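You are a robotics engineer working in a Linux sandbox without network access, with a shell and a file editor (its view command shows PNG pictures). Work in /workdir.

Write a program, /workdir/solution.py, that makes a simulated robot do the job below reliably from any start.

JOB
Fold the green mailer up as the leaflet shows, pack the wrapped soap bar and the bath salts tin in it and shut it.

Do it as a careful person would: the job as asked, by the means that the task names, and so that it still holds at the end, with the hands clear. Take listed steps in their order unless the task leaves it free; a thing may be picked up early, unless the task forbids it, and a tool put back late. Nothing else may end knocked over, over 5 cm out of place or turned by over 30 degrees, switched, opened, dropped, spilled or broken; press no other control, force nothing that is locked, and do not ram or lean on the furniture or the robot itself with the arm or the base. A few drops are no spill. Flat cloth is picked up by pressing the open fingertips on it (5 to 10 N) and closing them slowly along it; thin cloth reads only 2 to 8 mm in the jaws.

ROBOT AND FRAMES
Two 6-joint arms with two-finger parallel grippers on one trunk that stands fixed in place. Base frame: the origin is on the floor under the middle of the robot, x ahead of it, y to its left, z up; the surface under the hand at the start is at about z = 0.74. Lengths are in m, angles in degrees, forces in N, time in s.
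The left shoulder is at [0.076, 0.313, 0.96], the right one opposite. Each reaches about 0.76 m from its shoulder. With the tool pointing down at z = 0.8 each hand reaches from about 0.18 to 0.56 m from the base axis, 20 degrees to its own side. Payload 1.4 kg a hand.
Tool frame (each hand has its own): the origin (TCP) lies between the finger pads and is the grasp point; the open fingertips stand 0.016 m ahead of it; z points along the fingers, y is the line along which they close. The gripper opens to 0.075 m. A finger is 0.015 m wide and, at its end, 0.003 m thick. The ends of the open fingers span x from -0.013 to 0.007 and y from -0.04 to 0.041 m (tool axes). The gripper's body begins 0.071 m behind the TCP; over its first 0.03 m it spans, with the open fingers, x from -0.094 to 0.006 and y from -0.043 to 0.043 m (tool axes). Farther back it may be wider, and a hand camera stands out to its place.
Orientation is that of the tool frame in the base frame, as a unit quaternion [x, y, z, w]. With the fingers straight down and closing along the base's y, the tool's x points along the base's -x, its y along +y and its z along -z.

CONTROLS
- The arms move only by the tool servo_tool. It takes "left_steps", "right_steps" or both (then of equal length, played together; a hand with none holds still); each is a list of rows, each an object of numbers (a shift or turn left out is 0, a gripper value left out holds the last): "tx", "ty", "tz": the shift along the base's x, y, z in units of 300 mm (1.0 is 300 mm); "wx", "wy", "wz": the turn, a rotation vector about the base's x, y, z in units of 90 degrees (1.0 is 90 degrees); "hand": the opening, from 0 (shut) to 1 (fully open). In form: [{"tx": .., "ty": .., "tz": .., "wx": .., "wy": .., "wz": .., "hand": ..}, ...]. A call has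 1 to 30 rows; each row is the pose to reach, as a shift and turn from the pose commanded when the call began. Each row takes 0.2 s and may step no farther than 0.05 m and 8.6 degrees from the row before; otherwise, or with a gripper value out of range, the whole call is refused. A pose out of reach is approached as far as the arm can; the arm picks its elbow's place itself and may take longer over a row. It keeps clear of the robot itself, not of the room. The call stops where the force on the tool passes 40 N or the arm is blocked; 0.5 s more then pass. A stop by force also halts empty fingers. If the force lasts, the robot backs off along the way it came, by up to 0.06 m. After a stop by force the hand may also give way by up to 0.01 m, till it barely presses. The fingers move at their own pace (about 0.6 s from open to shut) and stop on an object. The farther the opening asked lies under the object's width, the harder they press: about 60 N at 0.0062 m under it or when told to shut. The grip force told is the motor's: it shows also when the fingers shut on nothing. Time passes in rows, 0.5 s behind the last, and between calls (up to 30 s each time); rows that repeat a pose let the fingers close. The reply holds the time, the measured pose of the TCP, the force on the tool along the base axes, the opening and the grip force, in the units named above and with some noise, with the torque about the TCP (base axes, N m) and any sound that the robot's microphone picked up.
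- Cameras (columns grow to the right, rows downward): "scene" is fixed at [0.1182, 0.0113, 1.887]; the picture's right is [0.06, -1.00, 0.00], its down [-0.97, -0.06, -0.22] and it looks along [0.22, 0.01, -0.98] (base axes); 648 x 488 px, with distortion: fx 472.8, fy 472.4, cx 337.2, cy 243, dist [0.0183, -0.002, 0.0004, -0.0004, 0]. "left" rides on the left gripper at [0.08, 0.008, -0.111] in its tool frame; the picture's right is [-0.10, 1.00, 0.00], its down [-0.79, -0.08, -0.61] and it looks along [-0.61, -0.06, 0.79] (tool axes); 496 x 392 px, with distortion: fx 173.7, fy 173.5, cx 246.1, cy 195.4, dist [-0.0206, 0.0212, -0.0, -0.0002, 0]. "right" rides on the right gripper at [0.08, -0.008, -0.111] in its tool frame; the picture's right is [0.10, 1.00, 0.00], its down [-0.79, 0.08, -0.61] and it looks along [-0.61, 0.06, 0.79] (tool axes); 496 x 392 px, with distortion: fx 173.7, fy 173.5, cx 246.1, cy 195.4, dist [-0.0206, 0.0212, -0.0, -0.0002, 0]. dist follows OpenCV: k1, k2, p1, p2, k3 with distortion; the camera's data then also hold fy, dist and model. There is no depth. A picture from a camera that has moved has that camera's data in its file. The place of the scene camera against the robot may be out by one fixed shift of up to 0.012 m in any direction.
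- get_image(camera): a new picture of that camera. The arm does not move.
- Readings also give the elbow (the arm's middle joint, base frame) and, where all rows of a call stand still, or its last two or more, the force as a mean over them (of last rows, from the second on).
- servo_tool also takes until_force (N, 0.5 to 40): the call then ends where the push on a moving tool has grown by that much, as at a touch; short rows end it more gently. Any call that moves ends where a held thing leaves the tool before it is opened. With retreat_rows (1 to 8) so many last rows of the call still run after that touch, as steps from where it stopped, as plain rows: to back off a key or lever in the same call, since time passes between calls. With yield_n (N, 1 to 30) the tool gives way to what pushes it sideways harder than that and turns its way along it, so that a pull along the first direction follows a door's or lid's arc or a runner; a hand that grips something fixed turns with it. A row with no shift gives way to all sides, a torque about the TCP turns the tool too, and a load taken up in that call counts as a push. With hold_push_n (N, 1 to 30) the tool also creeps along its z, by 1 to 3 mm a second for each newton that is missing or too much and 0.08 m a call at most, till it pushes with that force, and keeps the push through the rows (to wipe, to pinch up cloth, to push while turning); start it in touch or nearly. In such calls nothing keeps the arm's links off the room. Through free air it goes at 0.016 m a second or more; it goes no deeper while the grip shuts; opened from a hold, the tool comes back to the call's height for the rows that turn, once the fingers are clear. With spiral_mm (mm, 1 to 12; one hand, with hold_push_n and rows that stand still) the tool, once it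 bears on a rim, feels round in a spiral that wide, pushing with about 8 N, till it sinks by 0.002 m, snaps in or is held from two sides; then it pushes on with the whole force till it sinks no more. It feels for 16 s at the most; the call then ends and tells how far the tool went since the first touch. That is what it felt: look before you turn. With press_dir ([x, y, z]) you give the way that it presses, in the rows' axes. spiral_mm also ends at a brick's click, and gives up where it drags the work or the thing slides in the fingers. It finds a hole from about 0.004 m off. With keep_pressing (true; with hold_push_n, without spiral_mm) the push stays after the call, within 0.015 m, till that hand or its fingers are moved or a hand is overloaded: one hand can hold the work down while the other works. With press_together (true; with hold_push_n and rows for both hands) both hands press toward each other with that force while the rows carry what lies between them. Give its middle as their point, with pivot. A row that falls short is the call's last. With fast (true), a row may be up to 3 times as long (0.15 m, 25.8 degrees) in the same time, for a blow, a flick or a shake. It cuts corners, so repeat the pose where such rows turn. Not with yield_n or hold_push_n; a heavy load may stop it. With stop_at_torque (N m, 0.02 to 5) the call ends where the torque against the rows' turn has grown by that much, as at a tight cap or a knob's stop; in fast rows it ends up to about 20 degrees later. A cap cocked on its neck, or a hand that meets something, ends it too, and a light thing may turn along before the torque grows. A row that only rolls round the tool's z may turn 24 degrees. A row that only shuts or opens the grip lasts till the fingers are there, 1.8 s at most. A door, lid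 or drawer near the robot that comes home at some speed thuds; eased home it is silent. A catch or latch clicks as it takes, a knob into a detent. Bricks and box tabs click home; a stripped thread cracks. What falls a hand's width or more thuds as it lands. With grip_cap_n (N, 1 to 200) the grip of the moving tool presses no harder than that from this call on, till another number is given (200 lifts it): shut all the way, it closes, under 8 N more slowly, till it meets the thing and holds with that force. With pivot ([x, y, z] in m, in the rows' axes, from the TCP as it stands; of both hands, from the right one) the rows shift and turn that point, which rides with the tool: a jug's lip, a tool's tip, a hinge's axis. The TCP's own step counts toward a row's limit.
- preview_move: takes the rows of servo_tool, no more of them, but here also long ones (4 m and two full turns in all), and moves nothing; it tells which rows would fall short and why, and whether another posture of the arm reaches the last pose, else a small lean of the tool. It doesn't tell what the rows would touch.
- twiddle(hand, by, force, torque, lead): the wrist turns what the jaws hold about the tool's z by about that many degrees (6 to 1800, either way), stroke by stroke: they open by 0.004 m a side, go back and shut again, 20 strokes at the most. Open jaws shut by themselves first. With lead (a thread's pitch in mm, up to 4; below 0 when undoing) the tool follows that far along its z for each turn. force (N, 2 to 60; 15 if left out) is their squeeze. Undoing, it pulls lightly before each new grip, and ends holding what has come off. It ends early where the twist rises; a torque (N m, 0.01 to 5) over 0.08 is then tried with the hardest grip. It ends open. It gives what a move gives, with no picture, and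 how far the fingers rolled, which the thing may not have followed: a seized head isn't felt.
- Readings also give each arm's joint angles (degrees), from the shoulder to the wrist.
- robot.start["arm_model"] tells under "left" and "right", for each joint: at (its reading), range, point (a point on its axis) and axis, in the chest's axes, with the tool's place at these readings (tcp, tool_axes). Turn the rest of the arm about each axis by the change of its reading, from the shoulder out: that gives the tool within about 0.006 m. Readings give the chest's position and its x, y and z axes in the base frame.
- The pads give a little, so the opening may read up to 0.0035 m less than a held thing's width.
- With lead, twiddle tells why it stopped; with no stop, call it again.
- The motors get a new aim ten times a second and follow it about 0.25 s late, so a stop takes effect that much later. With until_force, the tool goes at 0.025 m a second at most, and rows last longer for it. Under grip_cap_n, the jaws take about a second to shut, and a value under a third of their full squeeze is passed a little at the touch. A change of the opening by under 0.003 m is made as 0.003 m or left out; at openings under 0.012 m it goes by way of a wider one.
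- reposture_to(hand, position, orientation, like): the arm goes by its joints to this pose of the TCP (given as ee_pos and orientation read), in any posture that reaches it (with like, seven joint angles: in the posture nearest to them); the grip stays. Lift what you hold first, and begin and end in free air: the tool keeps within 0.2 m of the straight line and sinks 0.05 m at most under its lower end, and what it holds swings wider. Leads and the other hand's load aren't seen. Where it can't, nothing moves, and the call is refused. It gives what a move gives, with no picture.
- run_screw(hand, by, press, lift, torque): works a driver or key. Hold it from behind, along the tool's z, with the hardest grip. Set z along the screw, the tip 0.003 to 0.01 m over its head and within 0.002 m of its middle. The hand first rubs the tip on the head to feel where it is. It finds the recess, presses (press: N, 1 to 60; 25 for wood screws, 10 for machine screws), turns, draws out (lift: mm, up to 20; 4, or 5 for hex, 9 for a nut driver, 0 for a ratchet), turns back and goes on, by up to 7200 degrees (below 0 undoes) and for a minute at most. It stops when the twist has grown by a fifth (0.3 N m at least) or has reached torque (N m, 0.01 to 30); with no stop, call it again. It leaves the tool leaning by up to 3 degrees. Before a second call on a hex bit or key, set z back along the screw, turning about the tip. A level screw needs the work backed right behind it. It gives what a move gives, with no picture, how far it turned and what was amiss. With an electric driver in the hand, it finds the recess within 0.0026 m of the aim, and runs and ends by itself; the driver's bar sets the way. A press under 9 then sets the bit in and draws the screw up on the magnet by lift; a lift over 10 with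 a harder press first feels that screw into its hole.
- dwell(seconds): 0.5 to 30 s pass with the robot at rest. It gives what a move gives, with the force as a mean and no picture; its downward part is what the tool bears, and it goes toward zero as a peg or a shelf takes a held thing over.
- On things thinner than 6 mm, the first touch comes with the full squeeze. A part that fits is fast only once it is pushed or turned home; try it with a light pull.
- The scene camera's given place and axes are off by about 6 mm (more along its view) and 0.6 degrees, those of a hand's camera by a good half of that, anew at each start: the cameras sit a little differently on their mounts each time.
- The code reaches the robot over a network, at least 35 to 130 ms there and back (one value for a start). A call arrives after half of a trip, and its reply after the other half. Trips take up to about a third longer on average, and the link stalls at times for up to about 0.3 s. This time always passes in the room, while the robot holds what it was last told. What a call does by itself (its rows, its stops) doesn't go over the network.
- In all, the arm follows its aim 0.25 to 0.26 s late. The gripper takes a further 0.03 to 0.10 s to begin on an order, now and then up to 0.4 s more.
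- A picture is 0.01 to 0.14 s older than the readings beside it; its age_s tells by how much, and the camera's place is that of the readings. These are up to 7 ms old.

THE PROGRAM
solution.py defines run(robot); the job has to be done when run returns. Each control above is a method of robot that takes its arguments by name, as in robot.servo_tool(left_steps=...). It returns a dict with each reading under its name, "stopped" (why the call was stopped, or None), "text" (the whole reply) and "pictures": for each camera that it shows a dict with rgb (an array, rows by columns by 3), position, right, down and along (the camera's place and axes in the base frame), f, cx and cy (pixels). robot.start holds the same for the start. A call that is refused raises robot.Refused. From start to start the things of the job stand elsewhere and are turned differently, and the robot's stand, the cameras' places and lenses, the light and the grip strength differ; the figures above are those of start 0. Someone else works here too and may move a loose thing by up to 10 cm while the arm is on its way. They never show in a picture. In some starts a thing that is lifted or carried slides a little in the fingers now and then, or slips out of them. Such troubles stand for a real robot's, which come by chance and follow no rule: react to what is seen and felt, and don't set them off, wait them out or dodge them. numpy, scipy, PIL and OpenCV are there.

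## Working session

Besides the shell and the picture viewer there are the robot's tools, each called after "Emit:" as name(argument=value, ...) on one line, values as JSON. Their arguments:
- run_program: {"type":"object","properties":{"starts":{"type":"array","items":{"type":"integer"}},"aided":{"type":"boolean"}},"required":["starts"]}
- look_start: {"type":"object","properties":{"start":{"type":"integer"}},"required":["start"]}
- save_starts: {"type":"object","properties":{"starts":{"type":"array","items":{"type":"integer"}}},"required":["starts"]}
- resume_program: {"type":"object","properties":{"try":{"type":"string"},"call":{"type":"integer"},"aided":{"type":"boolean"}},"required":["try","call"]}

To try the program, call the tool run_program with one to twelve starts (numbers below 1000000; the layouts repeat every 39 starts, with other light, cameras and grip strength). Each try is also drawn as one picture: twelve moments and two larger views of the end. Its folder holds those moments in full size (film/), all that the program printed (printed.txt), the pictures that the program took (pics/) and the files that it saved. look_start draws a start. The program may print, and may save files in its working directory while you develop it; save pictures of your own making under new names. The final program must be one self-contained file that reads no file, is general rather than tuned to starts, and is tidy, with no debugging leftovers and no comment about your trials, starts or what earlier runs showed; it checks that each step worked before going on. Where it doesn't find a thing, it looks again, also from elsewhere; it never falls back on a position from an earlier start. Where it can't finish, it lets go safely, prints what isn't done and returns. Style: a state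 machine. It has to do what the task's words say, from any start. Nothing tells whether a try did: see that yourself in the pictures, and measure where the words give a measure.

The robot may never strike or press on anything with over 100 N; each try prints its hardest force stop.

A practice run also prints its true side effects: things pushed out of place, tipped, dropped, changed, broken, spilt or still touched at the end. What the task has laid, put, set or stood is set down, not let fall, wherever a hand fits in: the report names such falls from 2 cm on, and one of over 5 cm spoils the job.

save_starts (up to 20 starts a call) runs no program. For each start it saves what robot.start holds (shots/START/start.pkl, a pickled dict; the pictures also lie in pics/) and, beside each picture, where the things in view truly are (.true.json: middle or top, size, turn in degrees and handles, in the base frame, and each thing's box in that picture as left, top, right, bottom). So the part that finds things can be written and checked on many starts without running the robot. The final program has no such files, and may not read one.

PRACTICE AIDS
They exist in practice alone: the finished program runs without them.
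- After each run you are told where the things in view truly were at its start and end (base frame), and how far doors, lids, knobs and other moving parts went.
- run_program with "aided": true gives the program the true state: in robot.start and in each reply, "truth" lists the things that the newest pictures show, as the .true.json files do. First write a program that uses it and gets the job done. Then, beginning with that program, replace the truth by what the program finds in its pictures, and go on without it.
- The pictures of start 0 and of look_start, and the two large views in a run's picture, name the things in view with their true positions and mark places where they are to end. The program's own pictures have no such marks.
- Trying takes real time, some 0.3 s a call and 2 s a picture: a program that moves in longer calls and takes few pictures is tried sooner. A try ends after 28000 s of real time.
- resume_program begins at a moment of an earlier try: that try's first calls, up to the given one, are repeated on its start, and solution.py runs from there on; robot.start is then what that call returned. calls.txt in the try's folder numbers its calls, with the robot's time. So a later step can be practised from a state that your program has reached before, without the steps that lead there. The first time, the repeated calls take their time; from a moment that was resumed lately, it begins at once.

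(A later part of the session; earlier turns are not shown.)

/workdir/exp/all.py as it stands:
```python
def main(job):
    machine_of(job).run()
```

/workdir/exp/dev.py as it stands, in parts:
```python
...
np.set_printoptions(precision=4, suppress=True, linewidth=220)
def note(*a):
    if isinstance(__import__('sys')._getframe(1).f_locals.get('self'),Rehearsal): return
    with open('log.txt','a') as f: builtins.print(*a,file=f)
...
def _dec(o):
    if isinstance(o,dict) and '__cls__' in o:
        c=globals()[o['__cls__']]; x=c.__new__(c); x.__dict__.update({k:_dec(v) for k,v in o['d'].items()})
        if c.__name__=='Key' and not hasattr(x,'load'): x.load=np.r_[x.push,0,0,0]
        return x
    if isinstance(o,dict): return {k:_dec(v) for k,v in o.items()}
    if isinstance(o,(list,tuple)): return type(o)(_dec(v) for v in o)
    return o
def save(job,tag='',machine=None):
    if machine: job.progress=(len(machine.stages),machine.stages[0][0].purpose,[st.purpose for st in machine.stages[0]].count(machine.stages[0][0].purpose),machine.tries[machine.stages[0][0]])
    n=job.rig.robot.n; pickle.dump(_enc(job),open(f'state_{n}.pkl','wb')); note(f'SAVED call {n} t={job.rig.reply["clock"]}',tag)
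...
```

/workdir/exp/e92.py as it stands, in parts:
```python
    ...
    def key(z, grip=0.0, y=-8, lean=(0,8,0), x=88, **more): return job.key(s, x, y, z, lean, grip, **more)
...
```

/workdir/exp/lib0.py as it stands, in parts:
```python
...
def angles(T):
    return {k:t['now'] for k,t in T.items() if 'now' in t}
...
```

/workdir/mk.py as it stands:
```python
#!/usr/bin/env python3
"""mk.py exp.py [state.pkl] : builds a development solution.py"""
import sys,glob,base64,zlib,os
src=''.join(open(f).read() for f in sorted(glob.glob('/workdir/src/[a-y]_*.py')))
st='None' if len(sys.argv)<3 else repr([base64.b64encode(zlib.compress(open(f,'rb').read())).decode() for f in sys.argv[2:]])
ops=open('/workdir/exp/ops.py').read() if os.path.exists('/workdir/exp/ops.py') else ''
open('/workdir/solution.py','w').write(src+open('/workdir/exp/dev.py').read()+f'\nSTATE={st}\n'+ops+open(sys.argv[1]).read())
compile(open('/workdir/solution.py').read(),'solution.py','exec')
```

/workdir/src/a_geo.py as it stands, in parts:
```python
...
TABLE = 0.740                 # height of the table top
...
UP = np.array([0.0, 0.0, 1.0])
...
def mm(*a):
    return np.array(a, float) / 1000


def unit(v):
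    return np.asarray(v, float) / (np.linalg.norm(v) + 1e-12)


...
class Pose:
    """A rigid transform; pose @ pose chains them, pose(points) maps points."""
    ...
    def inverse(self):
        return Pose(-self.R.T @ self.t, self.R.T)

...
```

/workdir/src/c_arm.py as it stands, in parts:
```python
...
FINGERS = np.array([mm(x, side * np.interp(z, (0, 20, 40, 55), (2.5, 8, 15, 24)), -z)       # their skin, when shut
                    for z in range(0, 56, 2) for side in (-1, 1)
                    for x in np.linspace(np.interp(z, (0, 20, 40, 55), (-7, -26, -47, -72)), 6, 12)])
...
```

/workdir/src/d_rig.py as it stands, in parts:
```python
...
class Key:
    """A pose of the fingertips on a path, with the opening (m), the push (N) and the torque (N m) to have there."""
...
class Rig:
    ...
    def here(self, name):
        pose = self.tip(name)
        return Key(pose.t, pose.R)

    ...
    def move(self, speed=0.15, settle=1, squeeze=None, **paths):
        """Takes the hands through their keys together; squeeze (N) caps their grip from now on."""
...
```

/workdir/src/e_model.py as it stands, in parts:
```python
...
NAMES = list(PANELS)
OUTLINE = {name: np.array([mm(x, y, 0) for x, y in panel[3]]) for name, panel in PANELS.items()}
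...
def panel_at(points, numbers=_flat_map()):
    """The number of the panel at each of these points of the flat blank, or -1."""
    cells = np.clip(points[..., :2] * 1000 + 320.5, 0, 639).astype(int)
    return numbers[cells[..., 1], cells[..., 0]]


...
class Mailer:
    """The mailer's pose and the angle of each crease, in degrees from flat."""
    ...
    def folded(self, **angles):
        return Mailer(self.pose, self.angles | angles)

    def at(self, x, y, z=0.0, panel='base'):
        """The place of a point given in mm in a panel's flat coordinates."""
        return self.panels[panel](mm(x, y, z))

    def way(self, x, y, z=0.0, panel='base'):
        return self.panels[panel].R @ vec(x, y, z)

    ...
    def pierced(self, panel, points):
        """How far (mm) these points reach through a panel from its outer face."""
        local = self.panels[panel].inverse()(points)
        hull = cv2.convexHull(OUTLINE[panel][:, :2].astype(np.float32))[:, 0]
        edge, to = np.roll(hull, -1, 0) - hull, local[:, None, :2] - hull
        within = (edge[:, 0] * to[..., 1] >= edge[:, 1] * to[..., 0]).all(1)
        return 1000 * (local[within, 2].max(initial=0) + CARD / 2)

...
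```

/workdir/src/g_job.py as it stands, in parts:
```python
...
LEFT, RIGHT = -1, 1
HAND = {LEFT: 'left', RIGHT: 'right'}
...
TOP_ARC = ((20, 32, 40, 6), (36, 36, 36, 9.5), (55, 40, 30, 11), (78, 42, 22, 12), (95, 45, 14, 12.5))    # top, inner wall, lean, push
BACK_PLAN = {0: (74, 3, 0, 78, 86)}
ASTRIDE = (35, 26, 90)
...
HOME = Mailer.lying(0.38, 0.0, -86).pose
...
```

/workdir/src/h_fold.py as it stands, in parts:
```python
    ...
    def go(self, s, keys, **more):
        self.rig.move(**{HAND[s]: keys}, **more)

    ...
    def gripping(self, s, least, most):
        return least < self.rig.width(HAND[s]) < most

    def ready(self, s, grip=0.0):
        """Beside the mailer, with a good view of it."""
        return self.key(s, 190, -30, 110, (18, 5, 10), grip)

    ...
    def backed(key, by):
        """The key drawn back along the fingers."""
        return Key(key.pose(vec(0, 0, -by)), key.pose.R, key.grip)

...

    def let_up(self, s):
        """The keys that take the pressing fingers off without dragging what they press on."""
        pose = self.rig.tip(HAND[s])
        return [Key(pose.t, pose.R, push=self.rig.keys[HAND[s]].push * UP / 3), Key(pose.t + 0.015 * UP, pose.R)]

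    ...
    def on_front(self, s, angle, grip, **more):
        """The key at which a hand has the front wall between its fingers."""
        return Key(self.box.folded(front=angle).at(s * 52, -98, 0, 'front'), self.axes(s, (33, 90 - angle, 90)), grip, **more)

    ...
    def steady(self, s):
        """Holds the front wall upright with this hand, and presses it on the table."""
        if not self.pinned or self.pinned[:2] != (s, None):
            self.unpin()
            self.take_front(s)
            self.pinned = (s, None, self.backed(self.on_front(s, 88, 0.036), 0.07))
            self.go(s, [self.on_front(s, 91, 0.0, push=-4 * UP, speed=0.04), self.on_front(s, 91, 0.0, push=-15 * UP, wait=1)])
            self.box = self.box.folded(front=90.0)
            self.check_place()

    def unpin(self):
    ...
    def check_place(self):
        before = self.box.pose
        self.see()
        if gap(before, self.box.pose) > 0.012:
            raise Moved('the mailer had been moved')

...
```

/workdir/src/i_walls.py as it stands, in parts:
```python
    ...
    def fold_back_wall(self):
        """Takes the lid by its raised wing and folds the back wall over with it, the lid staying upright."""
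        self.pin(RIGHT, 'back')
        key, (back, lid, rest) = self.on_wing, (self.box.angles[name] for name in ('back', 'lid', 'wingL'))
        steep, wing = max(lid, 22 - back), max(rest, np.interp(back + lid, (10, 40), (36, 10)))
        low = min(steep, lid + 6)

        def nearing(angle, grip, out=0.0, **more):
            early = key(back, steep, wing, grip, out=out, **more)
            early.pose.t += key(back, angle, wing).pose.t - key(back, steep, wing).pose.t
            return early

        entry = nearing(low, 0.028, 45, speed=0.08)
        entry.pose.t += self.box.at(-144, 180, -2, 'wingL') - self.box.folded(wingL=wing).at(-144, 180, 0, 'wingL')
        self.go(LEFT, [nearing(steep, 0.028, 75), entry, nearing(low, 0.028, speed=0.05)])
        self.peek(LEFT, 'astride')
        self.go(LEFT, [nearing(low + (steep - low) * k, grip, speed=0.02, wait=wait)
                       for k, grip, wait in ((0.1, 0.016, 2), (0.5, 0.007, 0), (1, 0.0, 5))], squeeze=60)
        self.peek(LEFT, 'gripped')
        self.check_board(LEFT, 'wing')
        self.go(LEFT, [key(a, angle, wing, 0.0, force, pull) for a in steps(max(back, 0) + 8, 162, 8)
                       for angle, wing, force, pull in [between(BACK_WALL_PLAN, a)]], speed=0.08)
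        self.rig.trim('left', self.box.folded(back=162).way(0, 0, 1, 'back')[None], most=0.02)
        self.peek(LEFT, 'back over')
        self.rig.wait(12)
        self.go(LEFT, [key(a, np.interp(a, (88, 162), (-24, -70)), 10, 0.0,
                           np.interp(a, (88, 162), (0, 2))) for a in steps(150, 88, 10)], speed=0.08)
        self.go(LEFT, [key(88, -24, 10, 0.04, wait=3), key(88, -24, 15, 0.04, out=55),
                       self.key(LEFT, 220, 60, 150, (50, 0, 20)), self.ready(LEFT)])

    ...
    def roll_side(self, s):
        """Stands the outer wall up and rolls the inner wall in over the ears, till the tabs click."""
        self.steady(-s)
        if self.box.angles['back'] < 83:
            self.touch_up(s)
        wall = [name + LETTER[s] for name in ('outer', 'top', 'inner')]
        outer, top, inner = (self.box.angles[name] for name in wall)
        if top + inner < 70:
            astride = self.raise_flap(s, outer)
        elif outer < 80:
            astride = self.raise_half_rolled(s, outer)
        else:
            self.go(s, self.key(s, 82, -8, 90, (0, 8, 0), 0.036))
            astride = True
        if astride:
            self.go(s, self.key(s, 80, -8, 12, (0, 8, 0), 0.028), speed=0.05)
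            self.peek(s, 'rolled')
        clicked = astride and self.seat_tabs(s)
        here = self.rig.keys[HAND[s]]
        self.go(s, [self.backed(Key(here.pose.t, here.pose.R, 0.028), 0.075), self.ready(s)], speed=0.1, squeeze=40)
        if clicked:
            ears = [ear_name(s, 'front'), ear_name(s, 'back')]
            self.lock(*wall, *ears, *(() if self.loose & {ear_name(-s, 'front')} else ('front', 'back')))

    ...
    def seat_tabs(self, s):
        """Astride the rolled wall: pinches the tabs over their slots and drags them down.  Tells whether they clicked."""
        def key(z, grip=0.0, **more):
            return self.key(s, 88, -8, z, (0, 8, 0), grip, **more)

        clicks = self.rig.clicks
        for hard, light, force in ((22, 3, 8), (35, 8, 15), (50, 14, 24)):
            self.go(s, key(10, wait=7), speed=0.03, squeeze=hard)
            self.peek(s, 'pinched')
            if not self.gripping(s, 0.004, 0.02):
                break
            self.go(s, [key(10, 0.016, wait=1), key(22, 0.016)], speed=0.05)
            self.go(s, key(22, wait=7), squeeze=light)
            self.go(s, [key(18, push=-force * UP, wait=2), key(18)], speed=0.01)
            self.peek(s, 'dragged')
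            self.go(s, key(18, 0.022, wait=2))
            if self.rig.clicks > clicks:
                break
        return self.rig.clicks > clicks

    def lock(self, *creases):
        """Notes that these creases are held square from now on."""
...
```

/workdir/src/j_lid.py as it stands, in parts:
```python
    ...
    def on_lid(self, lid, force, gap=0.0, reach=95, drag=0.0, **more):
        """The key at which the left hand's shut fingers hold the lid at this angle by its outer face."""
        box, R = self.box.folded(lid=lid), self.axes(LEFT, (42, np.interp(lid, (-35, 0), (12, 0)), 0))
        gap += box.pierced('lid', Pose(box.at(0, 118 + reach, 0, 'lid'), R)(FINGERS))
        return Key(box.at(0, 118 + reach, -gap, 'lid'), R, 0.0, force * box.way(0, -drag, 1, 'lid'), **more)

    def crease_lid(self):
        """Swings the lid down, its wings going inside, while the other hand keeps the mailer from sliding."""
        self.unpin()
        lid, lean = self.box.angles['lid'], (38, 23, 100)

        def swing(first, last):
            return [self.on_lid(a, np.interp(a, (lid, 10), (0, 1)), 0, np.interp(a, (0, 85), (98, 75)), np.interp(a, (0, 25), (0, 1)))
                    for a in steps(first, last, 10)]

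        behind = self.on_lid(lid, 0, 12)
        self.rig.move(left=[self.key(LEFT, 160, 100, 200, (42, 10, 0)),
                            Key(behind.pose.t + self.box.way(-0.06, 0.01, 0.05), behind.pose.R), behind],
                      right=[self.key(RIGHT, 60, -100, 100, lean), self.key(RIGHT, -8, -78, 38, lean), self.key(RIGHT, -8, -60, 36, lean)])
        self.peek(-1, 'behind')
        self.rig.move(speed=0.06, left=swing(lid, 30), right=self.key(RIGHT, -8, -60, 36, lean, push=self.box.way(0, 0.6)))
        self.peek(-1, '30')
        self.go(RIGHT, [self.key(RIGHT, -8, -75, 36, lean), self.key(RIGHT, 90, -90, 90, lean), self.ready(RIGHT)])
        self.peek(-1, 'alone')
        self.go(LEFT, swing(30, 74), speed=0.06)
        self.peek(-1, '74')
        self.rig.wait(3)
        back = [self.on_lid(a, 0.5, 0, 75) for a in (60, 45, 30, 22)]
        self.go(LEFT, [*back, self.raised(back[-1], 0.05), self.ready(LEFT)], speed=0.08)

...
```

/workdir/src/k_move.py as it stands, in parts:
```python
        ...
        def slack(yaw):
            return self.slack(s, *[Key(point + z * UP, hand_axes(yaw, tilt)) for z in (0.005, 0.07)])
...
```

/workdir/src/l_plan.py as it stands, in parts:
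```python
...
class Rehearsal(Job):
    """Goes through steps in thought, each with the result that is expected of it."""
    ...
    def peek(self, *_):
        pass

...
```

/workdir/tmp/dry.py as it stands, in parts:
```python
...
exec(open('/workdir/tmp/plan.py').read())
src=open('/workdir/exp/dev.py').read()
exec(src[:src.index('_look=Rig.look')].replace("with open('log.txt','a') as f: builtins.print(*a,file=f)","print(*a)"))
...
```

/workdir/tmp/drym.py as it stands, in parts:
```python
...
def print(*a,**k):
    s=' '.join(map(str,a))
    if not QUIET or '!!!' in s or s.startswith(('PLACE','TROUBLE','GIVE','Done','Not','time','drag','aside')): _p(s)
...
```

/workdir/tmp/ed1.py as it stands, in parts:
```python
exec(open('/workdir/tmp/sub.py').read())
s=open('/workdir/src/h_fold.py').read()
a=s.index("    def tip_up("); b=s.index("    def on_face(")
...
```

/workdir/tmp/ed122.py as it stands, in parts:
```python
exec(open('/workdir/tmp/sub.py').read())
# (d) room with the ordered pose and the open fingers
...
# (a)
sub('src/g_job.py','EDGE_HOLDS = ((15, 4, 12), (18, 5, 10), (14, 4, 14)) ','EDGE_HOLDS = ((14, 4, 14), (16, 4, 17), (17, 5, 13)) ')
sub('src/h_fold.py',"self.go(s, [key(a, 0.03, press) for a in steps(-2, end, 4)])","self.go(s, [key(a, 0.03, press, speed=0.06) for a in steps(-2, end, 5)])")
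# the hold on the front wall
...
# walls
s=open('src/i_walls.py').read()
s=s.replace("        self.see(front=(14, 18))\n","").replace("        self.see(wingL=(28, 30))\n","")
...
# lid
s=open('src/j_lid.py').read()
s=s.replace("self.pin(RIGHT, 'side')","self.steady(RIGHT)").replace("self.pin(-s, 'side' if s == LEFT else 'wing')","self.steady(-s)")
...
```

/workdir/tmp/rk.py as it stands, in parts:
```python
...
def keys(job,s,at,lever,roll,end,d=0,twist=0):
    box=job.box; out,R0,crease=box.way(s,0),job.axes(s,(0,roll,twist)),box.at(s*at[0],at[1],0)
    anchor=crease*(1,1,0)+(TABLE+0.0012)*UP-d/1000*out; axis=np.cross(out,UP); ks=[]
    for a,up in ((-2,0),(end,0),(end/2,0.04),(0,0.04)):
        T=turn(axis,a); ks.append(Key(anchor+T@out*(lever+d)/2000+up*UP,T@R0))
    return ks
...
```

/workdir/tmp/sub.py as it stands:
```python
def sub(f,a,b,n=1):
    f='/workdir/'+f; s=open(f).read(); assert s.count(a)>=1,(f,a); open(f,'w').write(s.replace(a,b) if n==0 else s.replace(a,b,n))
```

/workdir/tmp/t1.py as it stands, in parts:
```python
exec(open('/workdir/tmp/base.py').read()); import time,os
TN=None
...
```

```bash
cd /workdir && sed -E 's/tip \[[^]]*\]//; s/ +/ /g' runs/130_start2/log.txt | cut -c1-170
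```

```text
[413] SEE 0.79 0.3s at [0.37 0.015] -97.6 off [ 1. -0.6 0.3] err [ 0.9 -0.3 0.3] tilt 0 front=89(-2) back=90(+2) lid=-35(+0) outerR=94(+4) topR=54(-19) innerR=137(+33) ea
astride clicks 0 front=91.3 back=88.5 outerR=89.7 topR=73.3 innerR=104.3 earFR=89.5 earBR=89.5 tilt 0
 [416] right box [85.5 -8.6 21.6] err [-0.8 -1.4 -0.4] [-0.1 0.1 0.2] F [-1.1, -0.1, 1.9] w 0.0283
light clicks 0 front=91.3 back=88.5 outerR=89.8 topR=73.1 innerR=107.1 earFR=89.5 earBR=89.5 tilt 0
 [418] right box [85.7 -8. 19.4] err [ 0.3 2.3 -2.6] [ 0.5 -0. 0.1] F [1.8, 3.1, 0.1] w 0.0063
drag 8 clicks 0 front=91.3 back=88.5 outerR=89.8 topR=73.2 innerR=107.0 earFR=89.5 earBR=89.5 tilt 0
 [420] right box [86.9 -7.4 16.5] err [ 0.7 1. -1.5] [ 0.4 -0.2 0. ] F [0.5, 0.1, 9.0] w 0.0065
front out clicks 0 front=83.7 back=88.4 outerR=89.7 topR=80.8 innerR=99.6 earFR=89.5 earBR=89.5 tilt 0
 [422] right box [87.4 -7.2 14. ] err [ 0.9 0.5 -4. ] [ 0.4 -0.3 -0.1] F [1.0, 0.9, 7.7] w 0.0065
light again clicks 0 front=83.6 back=88.4 outerR=89.6 topR=82.7 innerR=97.7 earFR=89.5 earBR=89.5 tilt 0
 [425] right box [86.5 -8.5 21.7] err [-0.3 1.6 -0.3] [ 0.3 0.1 -0. ] F [4.0, 2.4, -0.3] w 0.0059
drag 8 again clicks 0 front=83.5 back=88.4 outerR=89.6 topR=82.7 innerR=97.7 earFR=89.5 earBR=89.5 tilt 0
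 [427] right box [86.7 -9.4 20.1] err [-1.2 1.4 2.1] [0.2 0.2 0.3] F [0.4, 2.9, 12.0] w 0.0059
high pinch 8 clicks 0 front=83.5 back=88.4 outerR=89.6 topR=82.1 innerR=98.3 earFR=89.5 earBR=89.5 tilt 0
 [430] right box [86.7 -6.3 52.9] err [1.8 1.1 0.9] [ 0.3 -0.2 -0.1] F [4.4, 3.3, 0.2] w 0.0063
 TEXT 431 heard: click, click
drag 15 clicks 2 front=83.6 back=88.4 outerR=89.6 topR=87.9 innerR=92.5 earFR=89.5 earBR=89.5 tilt 0
 [432] right box [87. -7.4 48.6] err [ 0.8 0.9 -1.4] [-0.1 -0.3 0.1] F [-1.0, 0.1, 17.6] w 0.0067
SAVED call 432 t=792.6 end
```

```bash
cd /workdir && cat tmp/base.py; sed -n 1,60p tmp/drym.py; ls runs/129_start0/state*
```

```text
import pickle,glob,sys,json
exec(''.join(open(f).read() for f in sorted(glob.glob('/workdir/src/[a-y]_*.py'))))
np.set_printoptions(precision=3,suppress=True,linewidth=200)
note=print
def loadview(f):
    d=pickle.load(open(f,'rb'))
    v=View(dict(rgb=d['rgb'],position=d['t'],right=d['R'][:,0],down=d['R'][:,1],along=d['R'][:,2],f=d['f'][0],fy=d['f'][1],cx=d['c'][0],cy=d['c'][1],dist=d['k']),d['name']); v.d=d
    if 'q' in d and d['name']!='scene': v.q=d['q'][d['name']]
    return v
def startof(s): return pickle.load(open(f'/workdir/shots/{s}/start.pkl','rb'))
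def mkview(d):
    v=View(dict(rgb=d['rgb'],position=d['t'],right=d['R'][:,0],down=d['R'][:,1],along=d['R'][:,2],f=d['f'][0],fy=d['f'][1],cx=d['c'][0],cy=d['c'][1],dist=d['k']),d['name']); v.d=d; return v
def survey(s):
    L=pickle.load(open(sorted(glob.glob(f'/workdir/runs/*_start{s}/survey.pkl'))[-1],'rb')); (t,yaw),T=L[-1],L[-2]
    B=Mailer.lying(t[0],t[1],yaw); m=T['green mailer']; shift=B.pose@Mailer.lying(*m['centre'][:2],m['yaw']).pose.inverse()
    return [mkview(d) for d in L[:-2]],B,T,shift
"""drym.py start [quiet]: the whole machine without the robot, on a surveyed layout"""
import sys; S=int(sys.argv[1]); QUIET=len(sys.argv)>2
sys.argv=['dry.py','/workdir/tmp/empty.py','/workdir/runs/017_start8/state_49.pkl']
open('/workdir/tmp/empty.py','w').write('def main(job): pass\n')
_p=print
def print(*a,**k):
    s=' '.join(map(str,a))
    if not QUIET or '!!!' in s or s.startswith(('PLACE','TROUBLE','GIVE','Done','Not','time','drag','aside')): _p(s)
exec(open('/workdir/tmp/dry.py').read().replace("exec(open('/workdir/exp/ops.py')","#"))
import time
old=job; job=Job.__new__(Job); job.__dict__.update(old.__dict__); job.things={'soap': Thing('soap', LEFT, 0.046), 'tin': Thing('tin', RIGHT, 0.051)}; job.pinned=None; job.rig.gains={}; job.attempt=0; job.loose=set(); job.rig.astray=set()
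for a in job.rig.arms.values(): a.rest=a.solve(Pose((0.33,a.side*0.18,0.86),DOWN),a.q)[0]
fs=sorted(glob.glob(f'/workdir/runs/*_start{S}/state_*.pkl'),key=lambda f:(-int(f.split('/')[3][:3]),int(f.split('_')[-1][:-4])))
st=next((j for j in (_dec(pickle.load(open(f,'rb'))) for f in fs if int(f.split('/')[3][:3])>86) if getattr(j,'table',None) is not None and not hasattr(j,'progress')),None)
if st: job.box,job.table,job.things=st.box,st.table,st.things
else:
    V,B,T_,shift=survey(S); balance(V,B); job.box=B
    for th in job.things.values(): th.find(V)
    job.table=Table(V,B,job.things.values())
Job.survey=nothing; Job.search=nothing; Job.check_grip=nothing
Thing.fit=lambda self,v,near,*a: (0.8,self.pose)
def _dsee(self,pose=None,**k):
    self.box=Mailer(pose or self.box.pose,self.box.angles|{n:v[0] for n,v in k.items()})
    if pose is not None: print('drag',self.box.pose.t[:2],round(self.box.yaw),'clear',round(1000*self.table.clearance(self.box.rim()[0])))
Job.see=_dsee
_dn=Job.draw_near
def dn(self,thing,toward):
    _dn(self,thing,toward); thing.pose=Pose(thing.pose.t+0.12*unit(toward-thing.pose.t),thing.pose.R); print('aside: slid',thing.name,thing.pose.t)
Job.draw_near=dn
_st=Job.seat_tabs
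def st_(self,s):
    self.rig.clicks=0; _st(self,s); return True
Job.seat_tabs=st_; Job.gripping=lambda *a: True; Job.missed=lambda *a: 0.0
t0=time.time(); Machine(job).run(); print('time',round(T[0]),'cpu',round(time.time()-t0))
runs/129_start0/state_540.pkl
runs/129_start0/state_554.pkl
runs/129_start0/state_566.pkl
runs/129_start0/state_595.pkl
runs/129_start0/state_628.pkl
runs/129_start0/state_657.pkl
runs/129_start0/state_682.pkl
```

```bash
cd /workdir && cat > tmp/ld.py <<'E'
exec(open('/workdir/tmp/base.py').read())
_src=open('/workdir/exp/dev.py').read()
exec(_src[:_src.index('def save(')].replace("def note(","def _note("))
def load(f):
    j=_dec(pickle.load(open(f,'rb'))); return j
def hand_cloud(grip=0.0):
    F=FINGERS.copy(); F[:,1]+=np.sign(F[:,1])*grip/2
    up=np.array([mm(x,y*(np.interp(z,(55,87),(24,36))+grip*500),-z) for z in range(58,87,4) for y in (-1,0,1) for x in np.linspace(np.interp(z,(55,87),(-72,-94)),6,12)])
    body=np.array([mm(x,y,-z) for z in (87,102,117) for y in np.linspace(-43,43,9) for x in np.linspace(-94,6,11)])
    sph=np.array([unit(v) for v in itertools.product((-1,0,1),repeat=3) if any(v)])
    balls=np.vstack([b[:3]+sph*b[3] for b in (mm(80,0,-127,24),mm(45,0,-125,15),mm(-44,0,-150,38),mm(-44,0,-200,38),mm(-44,0,-250,38))])
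    return np.vstack([F,up,body,balls])
from scipy.spatial import cKDTree
_PTS={}
for n in NAMES:
    lo,hi=OUTLINE[n].min(0),OUTLINE[n].max(0); G=np.array([(x,y,0) for x in np.arange(lo[0],hi[0]+1e-9,0.002) for y in np.arange(lo[1],hi[1]+1e-9,0.002)])
    _PTS[n]=G[panel_at(G)==NAMES.index(n)]
def cloud(box,names): return np.vstack([box.panels[n](_PTS[n]) for n in names])
def dist(A,B): return 1000*cKDTree(B).query(A)[0].min()
E
cat > tmp/s1.py <<'E'
exec(open('/workdir/tmp/ld.py').read())
job=load('/workdir/runs/129_start0/state_566.pkl'); job.box=Mailer(HOME,job.box.angles|dict(tuck=62,wingL=95,wingR=95))
H=hand_cloud(); lids=range(20,80,4)
trees=[cKDTree(cloud(job.box.folded(lid=l),['tuck','wingR','lid'])) for l in lids]
res=[]
for x,z in ((20,12),(35,12),(35,25),(50,12)):
  for out in (30,40,50,60):
    for fr in (0,10,20,30,40,50):
      for tw in (-60,-45,-30,-15,0,15,30,60,90,120,150):
        k=job.key(RIGHT,x,-58,z,(out,fr,tw)); P=k.pose(H); L=job.box.pose.inverse()(P)
        if L[:,2].min()<0.006: continue
        m=(L[:,2]<0.068)&(np.abs(L[:,0])<0.095); pen=1000*(L[m,1].max()+0.058)
        if pen>12: continue
        k=job.key(RIGHT,x,-58-pen,z,(out,fr,tw)); P=k.pose(H)
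        ok=[l for l,t in zip(lids,trees) if t.query(P)[0].min()<0.012]; lim=ok[0]-4 if ok else 80
        if lim<44: continue
        res.append((lim,round(job.slack(RIGHT,k)),x,z,out,fr,tw,round(pen)))
res.sort(key=lambda r:-(r[0]+2*min(r[1],10)))
for r in res[:30]: print(r)
E
OMP_NUM_THREADS=1 python3 -u tmp/s1.py
```

```text
(60, 12, 50, 12, 50, 30, 120, 6)
(64, 8, 50, 12, 60, 30, 120, 6)
(56, 9, 35, 12, 60, 10, 150, 10)
(60, 7, 35, 12, 60, 30, 120, 6)
(64, 5, 50, 12, 60, 10, 150, 10)
(60, 6, 35, 12, 60, 20, 150, 6)
(52, 16, 35, 25, 60, 20, 120, 11)
(52, 10, 35, 25, 60, 30, 120, 6)
(52, 13, 50, 12, 40, 40, 90, 4)
(68, 2, 50, 12, 60, 20, 150, 6)
(52, 9, 20, 12, 60, 20, 150, 6)
(52, 9, 35, 25, 60, 10, 150, 9)
(48, 11, 20, 12, 50, 30, 120, 6)
(48, 12, 20, 12, 60, 10, 150, 10)
(48, 10, 35, 12, 40, 30, 120, 6)
(48, 12, 35, 12, 50, 30, 120, 6)
(48, 12, 35, 25, 50, 40, 90, 5)
(56, 6, 35, 25, 60, 20, 150, 6)
(48, 10, 50, 12, 40, 30, 120, 6)
(48, 16, 50, 12, 50, 20, 120, 9)
(60, 4, 50, 12, 50, 20, 150, 6)
(52, 7, 20, 12, 60, 30, 120, 6)
(60, 3, 35, 25, 60, 30, 150, 6)
(44, 10, 20, 12, 30, 40, 90, 4)
(44, 16, 20, 12, 40, 40, 90, 4)
(44, 11, 20, 12, 50, 10, 150, 9)
(44, 11, 35, 12, 30, 40, 90, 4)
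(44, 15, 35, 12, 40, 40, 90, 4)
(48, 8, 35, 12, 50, 10, 150, 9)
(44, 18, 35, 12, 50, 20, 120, 9)
```

```bash
cd /workdir && W=400 C=200 ./rs runs/125_start2 . 22; grep -h "wingL\*" runs/12[01]_start*/log.txt runs/11*_start*/log.txt | sed -E 's/.*(SEE [0-9.]+).*(wingL\*=[-0-9()+]+).*/\1 \2/' | tr '\n' ';'
```

```text
STEP fold the back wall up 1
[173] SEE 0.89 [0.379 0.006] -87.1 err [0.8 -0. -0.] 
[175] . astride y-91.0 front=16 wingL=2 | [-115.6 183.6 10.5] err [3.9 20. -5.6] F [-8.0, 4.2, 2.4] w 0.0283
 [175] PIN right box [-2.4 -39.7 -0.6] err [-3.6 -8.5 -1.6] F [-0.5, -1.0, 20.0] w 0.0
[177] . gripped y-94.0 front=16 wingL=19 | [-97.4 173.5 26.8] err [1.5 1.6 -5.3] F [6.8, 0.5, -2.8] w 0.0
 [177] PIN right box [-1.7 -39.9 -0.1] err [-3.8 -9.3 -1.1] F [-0.8, -1.7, 19.5] w 0.0
TROUBLE the wing is not in the fingers
[192] SEE 0.90 [0.375 -0.001] -92.3 err [1.6 1.3 -0.4] back*=0 lid*=-1 earBR*=-0(-0) earBL*=-1(-1) wingL*=20(+2)
PLACE [0.38 0. 0.741] -86 0 0 room 14 here -90 gap 0.019
 [199] down left box [-189.2 -27.9 0.] err [-3. -0.7 -2.] F [0.7, -0.8, 9.7] w 0.0
 [199] down right box [191.4 -25.7 0.6] err [-0.7 -1.4 -1.4] F [0.2, 0.1, 8.9] w 0.0
 [200] dragged left box [-186.6 -42.3 0.5] err [2. 0.3 -0.5] F [5.0, -0.2, 4.3] w 0.0
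 [200] dragged right box [191.7 -5.1 0.5] err [-5.1 0.6 -1.1] F [-5.6, -0.2, 8.6] w 0.0
 [201] trimmed left box [-186.3 -43.2 0.7] err [1.1 0.1 -0.3] F [5.3, 0.1, 4.8] w 0.0
 [201] trimmed right box [191. -0.4 0.6] err [-4.4 1.6 -1.] F [-7.7, 0.2, 8.7] w 0.0
[205] SEE 0.89 [0.378 -0.] -88.1 err [1.3 -0.3 -0.1] 
[209] SEE 0.94 [0.379 0.] -88.0 err [1.9 0.2 -0.] 
STEP fold the back wall up 2
[213] SEE 0.90 [0.381 0.002] -88.3 err [1.1 -0. -0.2] 
[215] . astride y-92.0 front=16 wingL=20 | [-110.7 180.7 10.5] err [1.5 14.9 -4.9] F [-10.4, 2.2, 1.7] w 0.0281
 [215] PIN right box [-5.6 -37.5 0.1] err [-1.1 -4.5 -0.9] F [-1.4, -0.6, 19.1] w 0.0
[217] . gripped y-95.0 front=16 back=5 lid=9 wingL=36 | [-96.4 178.3 37.] err [6.4 0.7 5.1] F [11.7, 0.1, -0.6] w 0.0013
SEE 0.97 wingL*=0(-0);SEE 0.96 wingL*=7(+0);SEE 0.96 wingL*=27(+1);SEE 0.95 wingL*=19(-1);SEE 0.97 wingL*=2(+0);SEE 0.97 wingL*=10(+1);SEE 0.97 wingL*=28(+2);SEE 0.96 wingL*=28(+1);SEE 0.95 wingL*=33(-0);SEE 0.95 wingL*=33(-1);SEE 0.96 wingL*=1(-0);SEE 0.95 wingL*=1(-0);SEE 0.95 wingL*=22(+1);SEE 0.95 wingL*=22(-0);SEE 0.94 wingL*=32(-1);SEE 0.94 wingL*=32(-1);SEE 0.95 wingL*=4(+0);SEE 0.94 wingL*=23(+2);SEE 0.68 wingL*=29(+7);SEE 0.96 wingL*=2(+0);SEE 0.96 wingL*=4(+0);SEE 0.96 wingL*=25(+1);SEE 0.93 wingL*=25(+1);SEE 0.93 wingL*=41(-1);SEE 0.93 wingL*=39(-1);
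```

```bash
cd /workdir && cat > tmp/s2.py <<'E'
exec(open('/workdir/tmp/ld.py').read())
job=load('/workdir/runs/125_start2/state_169.pkl'); print(job.box.angles['wingL'])
for rest in (21,28,40):
    job.box=Mailer(job.box.pose,job.box.angles|dict(wingL=rest))
    r=Rehearsal(job); r.pin=lambda *a:None; L=[]
    r.go=lambda s,k,**m: L.extend(k if isinstance(k,list) else [k])
    r.fold_back_wall()
    print('rest',rest,'edge',np.round(job.box.pose.inverse()(job.box.at(-135.5,185,0,'wingL'))*1000,1))
    for k in L[:7]:
        T=job.box.pose.inverse()@k.pose; sg=np.sign(T.R[2,1])
        P=T(hand_cloud(k.grip))*1000
        print(np.round(T.t*1000,1),'grip',k.grip,'lower tip',np.round(T(np.array([mm(x,-sg*k.grip*500,0) for x in (-7,6)]))*1000,1).tolist(),'lowest',np.round(P[P[:,2].argmin()],1),'slack',round(job.slack(LEFT,k)))
E
OMP_NUM_THREADS=1 python3 -u tmp/s2.py; grep -h -A2 "astride" runs/12[0-3]_start*/log.txt | grep -v PIN | sed -E 's/tip \[[^]]*\]//; s/M \[[^]]*\]//; s/ +/ /g' | grep -v '^--' | paste - - | cut -c1-200
```

```text
22.63303760249525
rest 21 edge [-132.  185.   19.]
[-154.7  172.7   78.6] grip 0.028 lower tip [[-161.6, 183.6, 69.7], [-164.1, 171.2, 66.7]] lowest [-165.6  172.    64.9] slack 14
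[-139.6  179.1   28. ] grip 0.028 lower tip [[-146.4, 190.0, 19.1], [-149.0, 177.7, 16.1]] lowest [-150.4  178.4   14.2] slack 13
[-95.9 178.7  16.1] grip 0.028 lower tip [[-102.7, 189.6, 7.2], [-105.3, 177.2, 4.2]] lowest [-106.7  177.9    2.3] slack 14
[-95.9 178.2  17.8] grip 0.016 lower tip [[-99.2, 187.3, 13.4], [-101.7, 174.9, 10.4]] lowest [-103.2  175.6    8.5] slack 14
[-95.9 175.8  24.4] grip 0.007 lower tip [[-96.6, 183.6, 23.3], [-99.1, 171.2, 20.3]] lowest [-100.6  171.9   18.5] slack 15
[-95.9 171.9  32.2] grip 0.0 lower tip [[-94.5, 178.5, 33.8], [-97.0, 166.2, 30.8]] lowest [-98.5 166.9  28.9] slack 16
[-95.9 171.3  40.8] grip 0.0 lower tip [[-94.5, 177.9, 42.4], [-97.0, 165.6, 39.4]] lowest [-98.5 166.3  37.5] slack 16
rest 28 edge [-129.3  185.    24.8]
[-154.7  172.7   78.6] grip 0.028 lower tip [[-161.6, 183.6, 69.7], [-164.1, 171.2, 66.7]] lowest [-165.6  172.    64.9] slack 14
[-136.7  179.1   34.9] grip 0.028 lower tip [[-143.5, 190.0, 26.0], [-146.1, 177.7, 23.0]] lowest [-147.5  178.4   21.1] slack 13
[-95.9 178.7  16.1] grip 0.028 lower tip [[-102.7, 189.6, 7.2], [-105.3, 177.2, 4.2]] lowest [-106.7  177.9    2.3] slack 14
[-95.9 178.2  17.8] grip 0.016 lower tip [[-99.2, 187.3, 13.4], [-101.7, 174.9, 10.4]] lowest [-103.2  175.6    8.5] slack 14
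[-95.9 175.8  24.4] grip 0.007 lower tip [[-96.6, 183.6, 23.3], [-99.1, 171.2, 20.3]] lowest [-100.6  171.9   18.5] slack 15
[-95.9 171.9  32.2] grip 0.0 lower tip [[-94.5, 178.5, 33.8], [-97.0, 166.2, 30.8]] lowest [-98.5 166.9  28.9] slack 16
[-95.9 171.3  40.8] grip 0.0 lower tip [[-94.5, 177.9, 42.4], [-97.0, 165.6, 39.4]] lowest [-98.5 166.3  37.5] slack 16
rest 40 edge [-123.1  185.    34. ]
[-150.9  170.8   83.2] grip 0.028 lower tip [[-158.6, 181.6, 74.8], [-161.0, 169.1, 71.9]] lowest [-162.6  169.8   70.1] slack 16
[-129.9  178.1   45.5] grip 0.028 lower tip [[-137.6, 188.9, 37.1], [-140.0, 176.4, 34.3]] lowest [-141.6  177.1   32.5] slack 15
[-95.2 178.6  17. ] grip 0.028 lower tip [[-102.9, 189.3, 8.6], [-105.3, 176.8, 5.7]] lowest [-106.9  177.5    3.9] slack 15
[-95.2 178.1  18.6] grip 0.016 lower tip [[-99.0, 187.1, 14.5], [-101.4, 174.6, 11.7]] lowest [-103.   175.3    9.9] slack 16
[-95.2 175.6  25.2] grip 0.007 lower tip [[-96.1, 183.3, 24.3], [-98.5, 170.9, 21.4]] lowest [-100.1  171.6   19.7] slack 16
[-95.2 171.5  33. ] grip 0.0 lower tip [[-93.9, 178.2, 34.5], [-96.3, 165.8, 31.7]] lowest [-97.9 166.5  29.9] slack 17
[-95.9 171.3  40.8] grip 0.0 lower tip [[-94.5, 177.9, 42.4], [-97.0, 165.6, 39.4]] lowest [-98.5 166.3  37.5] slack 16
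[191] . astride yaw -75.0 tilt 0 front=18 wingL=23	 [191] left box [-100.6 182.9 15. ] err [2.1 5.6 1. ] [ 0.3 -0.8 0.2] F [-1.3, 0.7, 2.9] w 0.032
[193] . gripped yaw -76.0 tilt 0 front=18 back=4 lid=10 wingL=37	[208] . astride yaw -86.0 tilt 0 front=15 wingL=21
 [208] left box [-105. 183.3 14.3] err [3.2 9.5 0.3] [ 0.3 -0.8 0.7] F [6.2, 5.0, -1.1] w 0.0321	[210] . gripped yaw -88.0 tilt 0 front=15 back=6 lid=9 wingL=35
[246] . astride yaw -87.0 tilt 0 front=15 back=41 lid=-1 wingL=27	 [246] left box [-100.7 177.4 11.8] err [-2. 4.8 -2.1] [0.2 0.6 0.4] F [5.5, 1.9, -2.7] w 0.0319
[248] . gripped yaw -87.0 tilt 0 front=15 back=41 lid=-1 wingL=27	[264] . astride yaw -87.0 tilt 0 front=15 back=56 lid=1 wingL=33
 [264] left box [-96. 180.8 12. ] err [ 1.6 0.2 -1.9] [-0.1 -0.3 0.1] F [-7.0, -0.5, 2.0] w 0.0319	[266] . gripped yaw -87.0 tilt 0 front=15 back=56 lid=1 wingL=33
[172] . astride yaw -88.0 tilt 0 front=16 wingL=23	 [172] left box [-107.5 178.8 13.7] err [-0.8 11.6 -0.2] [0.3 0.4 1.4] F [6.2, 6.4, -1.4] w 0.0321
[174] . gripped yaw -91.0 tilt 0 front=16 back=4 lid=12 wingL=36	[210] . astride yaw -87.0 tilt 0 front=16 back=39 lid=-1 wingL=22
 [210] left box [-96.5 178.1 9.9] err [-1.1 0.6 -4. ] [-0.2 0.3 0.2] F [8.5, 1.2, -2.6] w 0.032	[212] . gripped yaw -87.0 tilt 0 front=16 back=39 lid=-1 wingL=22
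[227] . astride yaw -87.0 tilt 0 front=16 back=55 lid=1 wingL=33	 [227] left box [-98.7 179.2 9.6] err [-0.1 2.9 -4.4] [0.3 0.3 0.5] F [2.9, 0.8, 1.3] w 0.032
[229] . gripped yaw -87.0 tilt 0 front=16 back=55 lid=1 wingL=33	[175] . astride yaw -89.0 tilt 0 front=16 wingL=18
 [175] left box [-110.5 177.8 10.9] err [-2.2 14.5 -3.1] [1. 1.2 1.3] F [-9.2, 4.2, 2.3] w 0.032	[177] . gripped yaw -93.0 tilt 0 front=16 back=4 lid=9 wingL=37
[239] . astride yaw -89.0 tilt 0 front=16 back=56 lid=-16 earBR=-1 earBL=-1 wingL=22	 [239] left box [-97.2 180.3 13.3] err [ 1.1 1.4 -0.7] [ 0. -0.2 -0.2] F [1.5, 0.7, 2.6] w 0.032
[241] . gripped yaw -89.0 tilt 0 front=16 back=56 lid=-16 earBR=-1 earBL=-1 wingL=22	[181] . astride yaw -72.0 tilt 0 front=15 wingL=22
 [181] left box [-104.5 183.3 14.7] err [1.1 9.5 0.8] [ 0.3 -0.7 0.7] F [4.8, 7.2, -1.2] w 0.0322	[183] . gripped yaw -74.0 tilt 0 front=15 back=4 lid=11 wingL=36
[224] . astride yaw -85.0 tilt 0 front=15 back=37 lid=16 wingL=24	 [224] left box [-100.1 179.1 11.4] err [-0.4 4.2 -2.5] [0.5 0.4 0.3] F [9.3, 2.4, -2.1] w 0.0319
[226] . gripped yaw -85.0 tilt 0 front=15 back=37 lid=16 wingL=24	[240] . astride yaw -85.0 tilt 0 front=15 back=47 lid=16 wingL=42
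 [240] left box [-97.3 178. 12.2] err [-1.2 2.2 -2.8] [0.6 0. 0.2] F [-4.4, 1.2, 3.1] w 0.0319	[242] . gripped yaw -85.0 tilt 0 front=15 back=47 lid=16 wingL=42
```

```bash
cd /workdir && rm -rf old/src_130 && cp -r src old/src_130 && cat tmp/sub.py && cat > tmp/ed.py <<'E'
exec(open('/workdir/tmp/sub.py').read())
sub('src/i_walls.py','''        low = min(steep, lid + 6)

        def nearing(angle, grip, out=0.0, **more):
            early = key(back, steep, wing, grip, out=out, **more)
            early.pose.t += key(back, angle, wing).pose.t - key(back, steep, wing).pose.t
            return early

        entry = nearing(low, 0.028, 45, speed=0.08)
        entry.pose.t += self.box.at(-144, 180, -2, 'wingL') - self.box.folded(wingL=wing).at(-144, 180, 0, 'wingL')
        self.go(LEFT, [nearing(steep, 0.028, 75), entry, nearing(low, 0.028, speed=0.05)])
        self.peek(LEFT, 'astride')
        self.go(LEFT, [nearing(low + (steep - low) * k, grip, speed=0.02, wait=wait)
                       for k, grip, wait in ((0.1, 0.016, 2), (0.5, 0.007, 0), (1, 0.0, 5))], squeeze=60)
''','''        start, edge = key(back, steep, wing, 0.032, out=75), self.box.at(-135.5, 179, 0, 'wingL')
        entry = [Key(edge + self.box.way(*by, 'lid') / 1000, start.pose.R, 0.032, speed=0.06) for by in ((-22, 0, 5), (12, 0, 3))]

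        def nearing(share, grip, **more):
            return Key(key(back, lid + share * (steep - lid), wing).pose.t, start.pose.R, grip, **more)

        self.go(LEFT, [start, *entry, nearing(0.5, 0.028, speed=0.04)])
        self.peek(LEFT, 'astride')
        self.go(LEFT, [nearing(share, grip, speed=0.02, wait=wait)
                       for share, grip, wait in ((0.55, 0.016, 2), (0.7, 0.007, 0), (1, 0.0, 5))], squeeze=60)
''')
sub('src/h_fold.py','''            self.go(s, [self.on_front(s, 91, 0.0, push=-4 * UP, speed=0.04), self.on_front(s, 91, 0.0, push=-15 * UP, wait=1)])
            self.box = self.box.folded(front=90.0)
            self.check_place()
''','''            self.go(s, self.on_front(s, 91, 0.0, push=-4 * UP, speed=0.04), settle=0)
            self.hold_front(s, 91)
            self.box = self.box.folded(front=90.0)
            self.check_place()

    def hold_front(self, s, angle):
        self.go(s, self.on_front(s, angle, 0.0, push=-15 * UP, speed=0.04, wait=1))
''')
sub('src/i_walls.py','''        clicks = self.rig.clicks
        for hard, light, force in ((22, 3, 8), (35, 8, 15), (50, 14, 24)):
            self.go(s, key(10, wait=7), speed=0.03, squeeze=hard)
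            self.peek(s, 'pinched')
            if not self.gripping(s, 0.004, 0.02):
                break
            self.go(s, [key(10, 0.016, wait=1), key(22, 0.016)], speed=0.05)
            self.go(s, key(22, wait=7), squeeze=light)
            self.go(s, [key(18, push=-force * UP, wait=2), key(18)], speed=0.01)
            self.peek(s, 'dragged')
            self.go(s, key(18, 0.022, wait=2))
            if self.rig.clicks > clicks:
                break
        return self.rig.clicks > clicks
''','''        clicks = self.rig.clicks
        self.go(s, key(10, wait=7), speed=0.03, squeeze=22)
        self.peek(s, 'pinched')
        if not self.gripping(s, 0.004, 0.02):
            return False
        for front, height, squeeze, force in TAB_PULLS:
            self.hold_front(-s, front)
            self.go(s, [self.opened(s, 0.016), key(height, 0.016)], speed=0.05)
            self.go(s, key(height, wait=7), squeeze=squeeze)
            self.go(s, [key(height - 2, push=-force * UP, wait=2), key(height - 2)], speed=0.01)
            self.peek(s, 'dragged')
            if self.rig.clicks > clicks:
                break
        self.hold_front(-s, 91)
        return self.rig.clicks > clicks
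''')
sub('src/i_walls.py','''        here = self.rig.keys[HAND[s]]
        self.go(s, [self.backed(Key(here.pose.t, here.pose.R, 0.028), 0.075), self.ready(s)], speed=0.1, squeeze=40)
''','''        free = self.opened(s, 0.028)
        self.go(s, [free, self.backed(free, 0.09 + TABLE - free.pose.t[2]), self.ready(s)], speed=0.1, squeeze=40)
''')
sub('src/h_fold.py','''    def let_up(self, s):''','''    def opened(self, s, grip):
        """The hand's last key, with this opening and no push."""
        pose = self.rig.keys[HAND[s]].pose
        return Key(pose.t, pose.R, grip, wait=2)

    def let_up(self, s):''') if 'def let_up' in open('/workdir/src/h_fold.py').read() else sub('src/g_job.py','''    def let_up(self, s):''','''    def opened(self, s, grip):
        """The hand's last key, with this opening and no push."""
        pose = self.rig.keys[HAND[s]].pose
        return Key(pose.t, pose.R, grip, wait=2)

    def let_up(self, s):''')
sub('src/g_job.py','''BACK_PLAN = {''','''TAB_PULLS = ((85, 50, 8, 15), (83, 24, 4, 10), (81, 50, 14, 24), (85, 52, 20, 30))     # front wall, height, squeeze, pull
BACK_PLAN = {''')
sub('src/j_lid.py','''        gap += box.pierced('lid', Pose(box.at(0, 118 + reach, 0, 'lid'), R)(FINGERS))
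        return Key(box.at(0, 118 + reach, -gap, 'lid'),''','''        gap += box.pierced('lid', Pose(box.at(28, 118 + reach, 0, 'lid'), R)(FINGERS))
        return Key(box.at(28, 118 + reach, -gap, 'lid'),''')
sub('src/j_lid.py','''lid, lean = self.box.angles['lid'], (38, 23, 100)''','''lid, stop = self.box.angles['lid'], self.key(RIGHT, 38, -65, 17, (54, 28, 120), push=self.box.way(0, 0.6), speed=0.06)''')
sub('src/j_lid.py','''                      right=[self.key(RIGHT, 60, -100, 100, lean), self.key(RIGHT, -8, -78, 38, lean), self.key(RIGHT, -8, -60, 36, lean)])
        self.peek(-1, 'behind')
        self.rig.move(speed=0.06, left=swing(lid, 30), right=self.key(RIGHT, -8, -60, 36, lean, push=self.box.way(0, 0.6)))
        self.peek(-1, '30')
        self.go(RIGHT, [self.key(RIGHT, -8, -75, 36, lean), self.key(RIGHT, 90, -90, 90, lean), self.ready(RIGHT)])
        self.peek(-1, 'alone')
        self.go(LEFT, swing(30, 74), speed=0.06)
''','''                      right=[self.backed(stop, 0.11), self.backed(stop, 0.03)])
        self.go(RIGHT, stop)
        self.peek(-1, 'behind')
        self.go(LEFT, swing(lid, 52), speed=0.06)
        self.peek(-1, '52')
        self.go(RIGHT, [self.backed(stop, 0.11), self.ready(RIGHT)])
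        self.peek(-1, 'alone')
        self.go(LEFT, swing(52, 74), speed=0.06)
''')
E
python3 tmp/ed.py && OMP_NUM_THREADS=1 python3 -u tmp/s2.py | head -9 && OMP_NUM_THREADS=1 python3 -u tmp/drym.py 0 q > tmp/d0.txt; ./dsum tmp/d0.txt
```

```text
def sub(f,a,b,n=1):
    f='/workdir/'+f; s=open(f).read(); assert s.count(a)>=1,(f,a); open(f,'w').write(s.replace(a,b) if n==0 else s.replace(a,b,n))
22.63303760249525
rest 21 edge [-132.  185.   19.]
[-154.7  172.7   78.6] grip 0.032 lower tip [[-162.8, 184.2, 68.2], [-165.3, 171.8, 65.2]] lowest [-166.8  172.6   63.4] slack 14
[-154.  179.   24.] grip 0.032 lower tip [[-162.0, 190.5, 13.6], [-164.6, 178.1, 10.6]] lowest [-166.   178.9    8.7] slack 13
[-120.  179.   22.] grip 0.032 lower tip [[-128.0, 190.5, 11.6], [-130.6, 178.1, 8.6]] lowest [-132.   178.9    6.7] slack 14
[-95.9 177.   21.3] grip 0.028 lower tip [[-102.7, 187.9, 12.4], [-105.3, 175.5, 9.4]] lowest [-106.7  176.3    7.5] slack 15
[-95.9 176.6  22.4] grip 0.016 lower tip [[-99.2, 185.7, 18.0], [-101.7, 173.3, 15.0]] lowest [-103.2  174.1   13.2] slack 15
[-95.9 175.2  25.8] grip 0.007 lower tip [[-96.6, 182.9, 24.8], [-99.1, 170.6, 21.7]] lowest [-100.6  171.3   19.9] slack 15
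[-95.9 171.9  32.2] grip 0.0 lower tip [[-94.5, 178.5, 33.8], [-97.0, 166.2, 30.8]] lowest [-98.5 166.9  28.9] slack 16
== tmp/d0.txt
PLACE [0.368 0.15  0.741] -74 2 2 room 11 here -90 gap 0.145
PLACE [0.38  0.    0.741] -86 8 8 room 17 here -90 gap 0.155
PLACE [0.38  0.    0.741] -86 2 2 room 9 here 9 gap 0.0
PLACE [0.404 0.    0.741] -86 3 3 room 9 here 4 gap 0.024
Done: the mailer is folded, packed and shut.
time 578 cpu 78
drag.l r19 a99Traceback (most recent call last):
  File "/workdir/tmp/s2.py", line 8, in <module>
    print('rest',rest,'edge',np.round(job.box.pose.inverse()(job.box.at(-135.5,185,0,'wingL'))*1000,1))
    ~~~~~^^^^^^^^^^^^^^^^^^^^^^^^^^^^^^^^^^^^^^^^^^^^^^^^^^^^^^^^^^^^^^^^^^^^^^^^^^^^^^^^^^^^^^^^^^^^^^
BrokenPipeError: [Errno 32] Broken pipe
```

```bash
cd /workdir && cat > tmp/ed.py <<'E'
exec(open('/workdir/tmp/sub.py').read())
sub('src/i_walls.py','self.backed(free, 0.09 + TABLE - free.pose.t[2])','self.backed(free, 0.075)')
E
python3 tmp/ed.py && ./mk.py exp/all.py runs/129_start0/state_566.pkl runs/125_start2/state_361.pkl && echo ok
```

```text
ok
```

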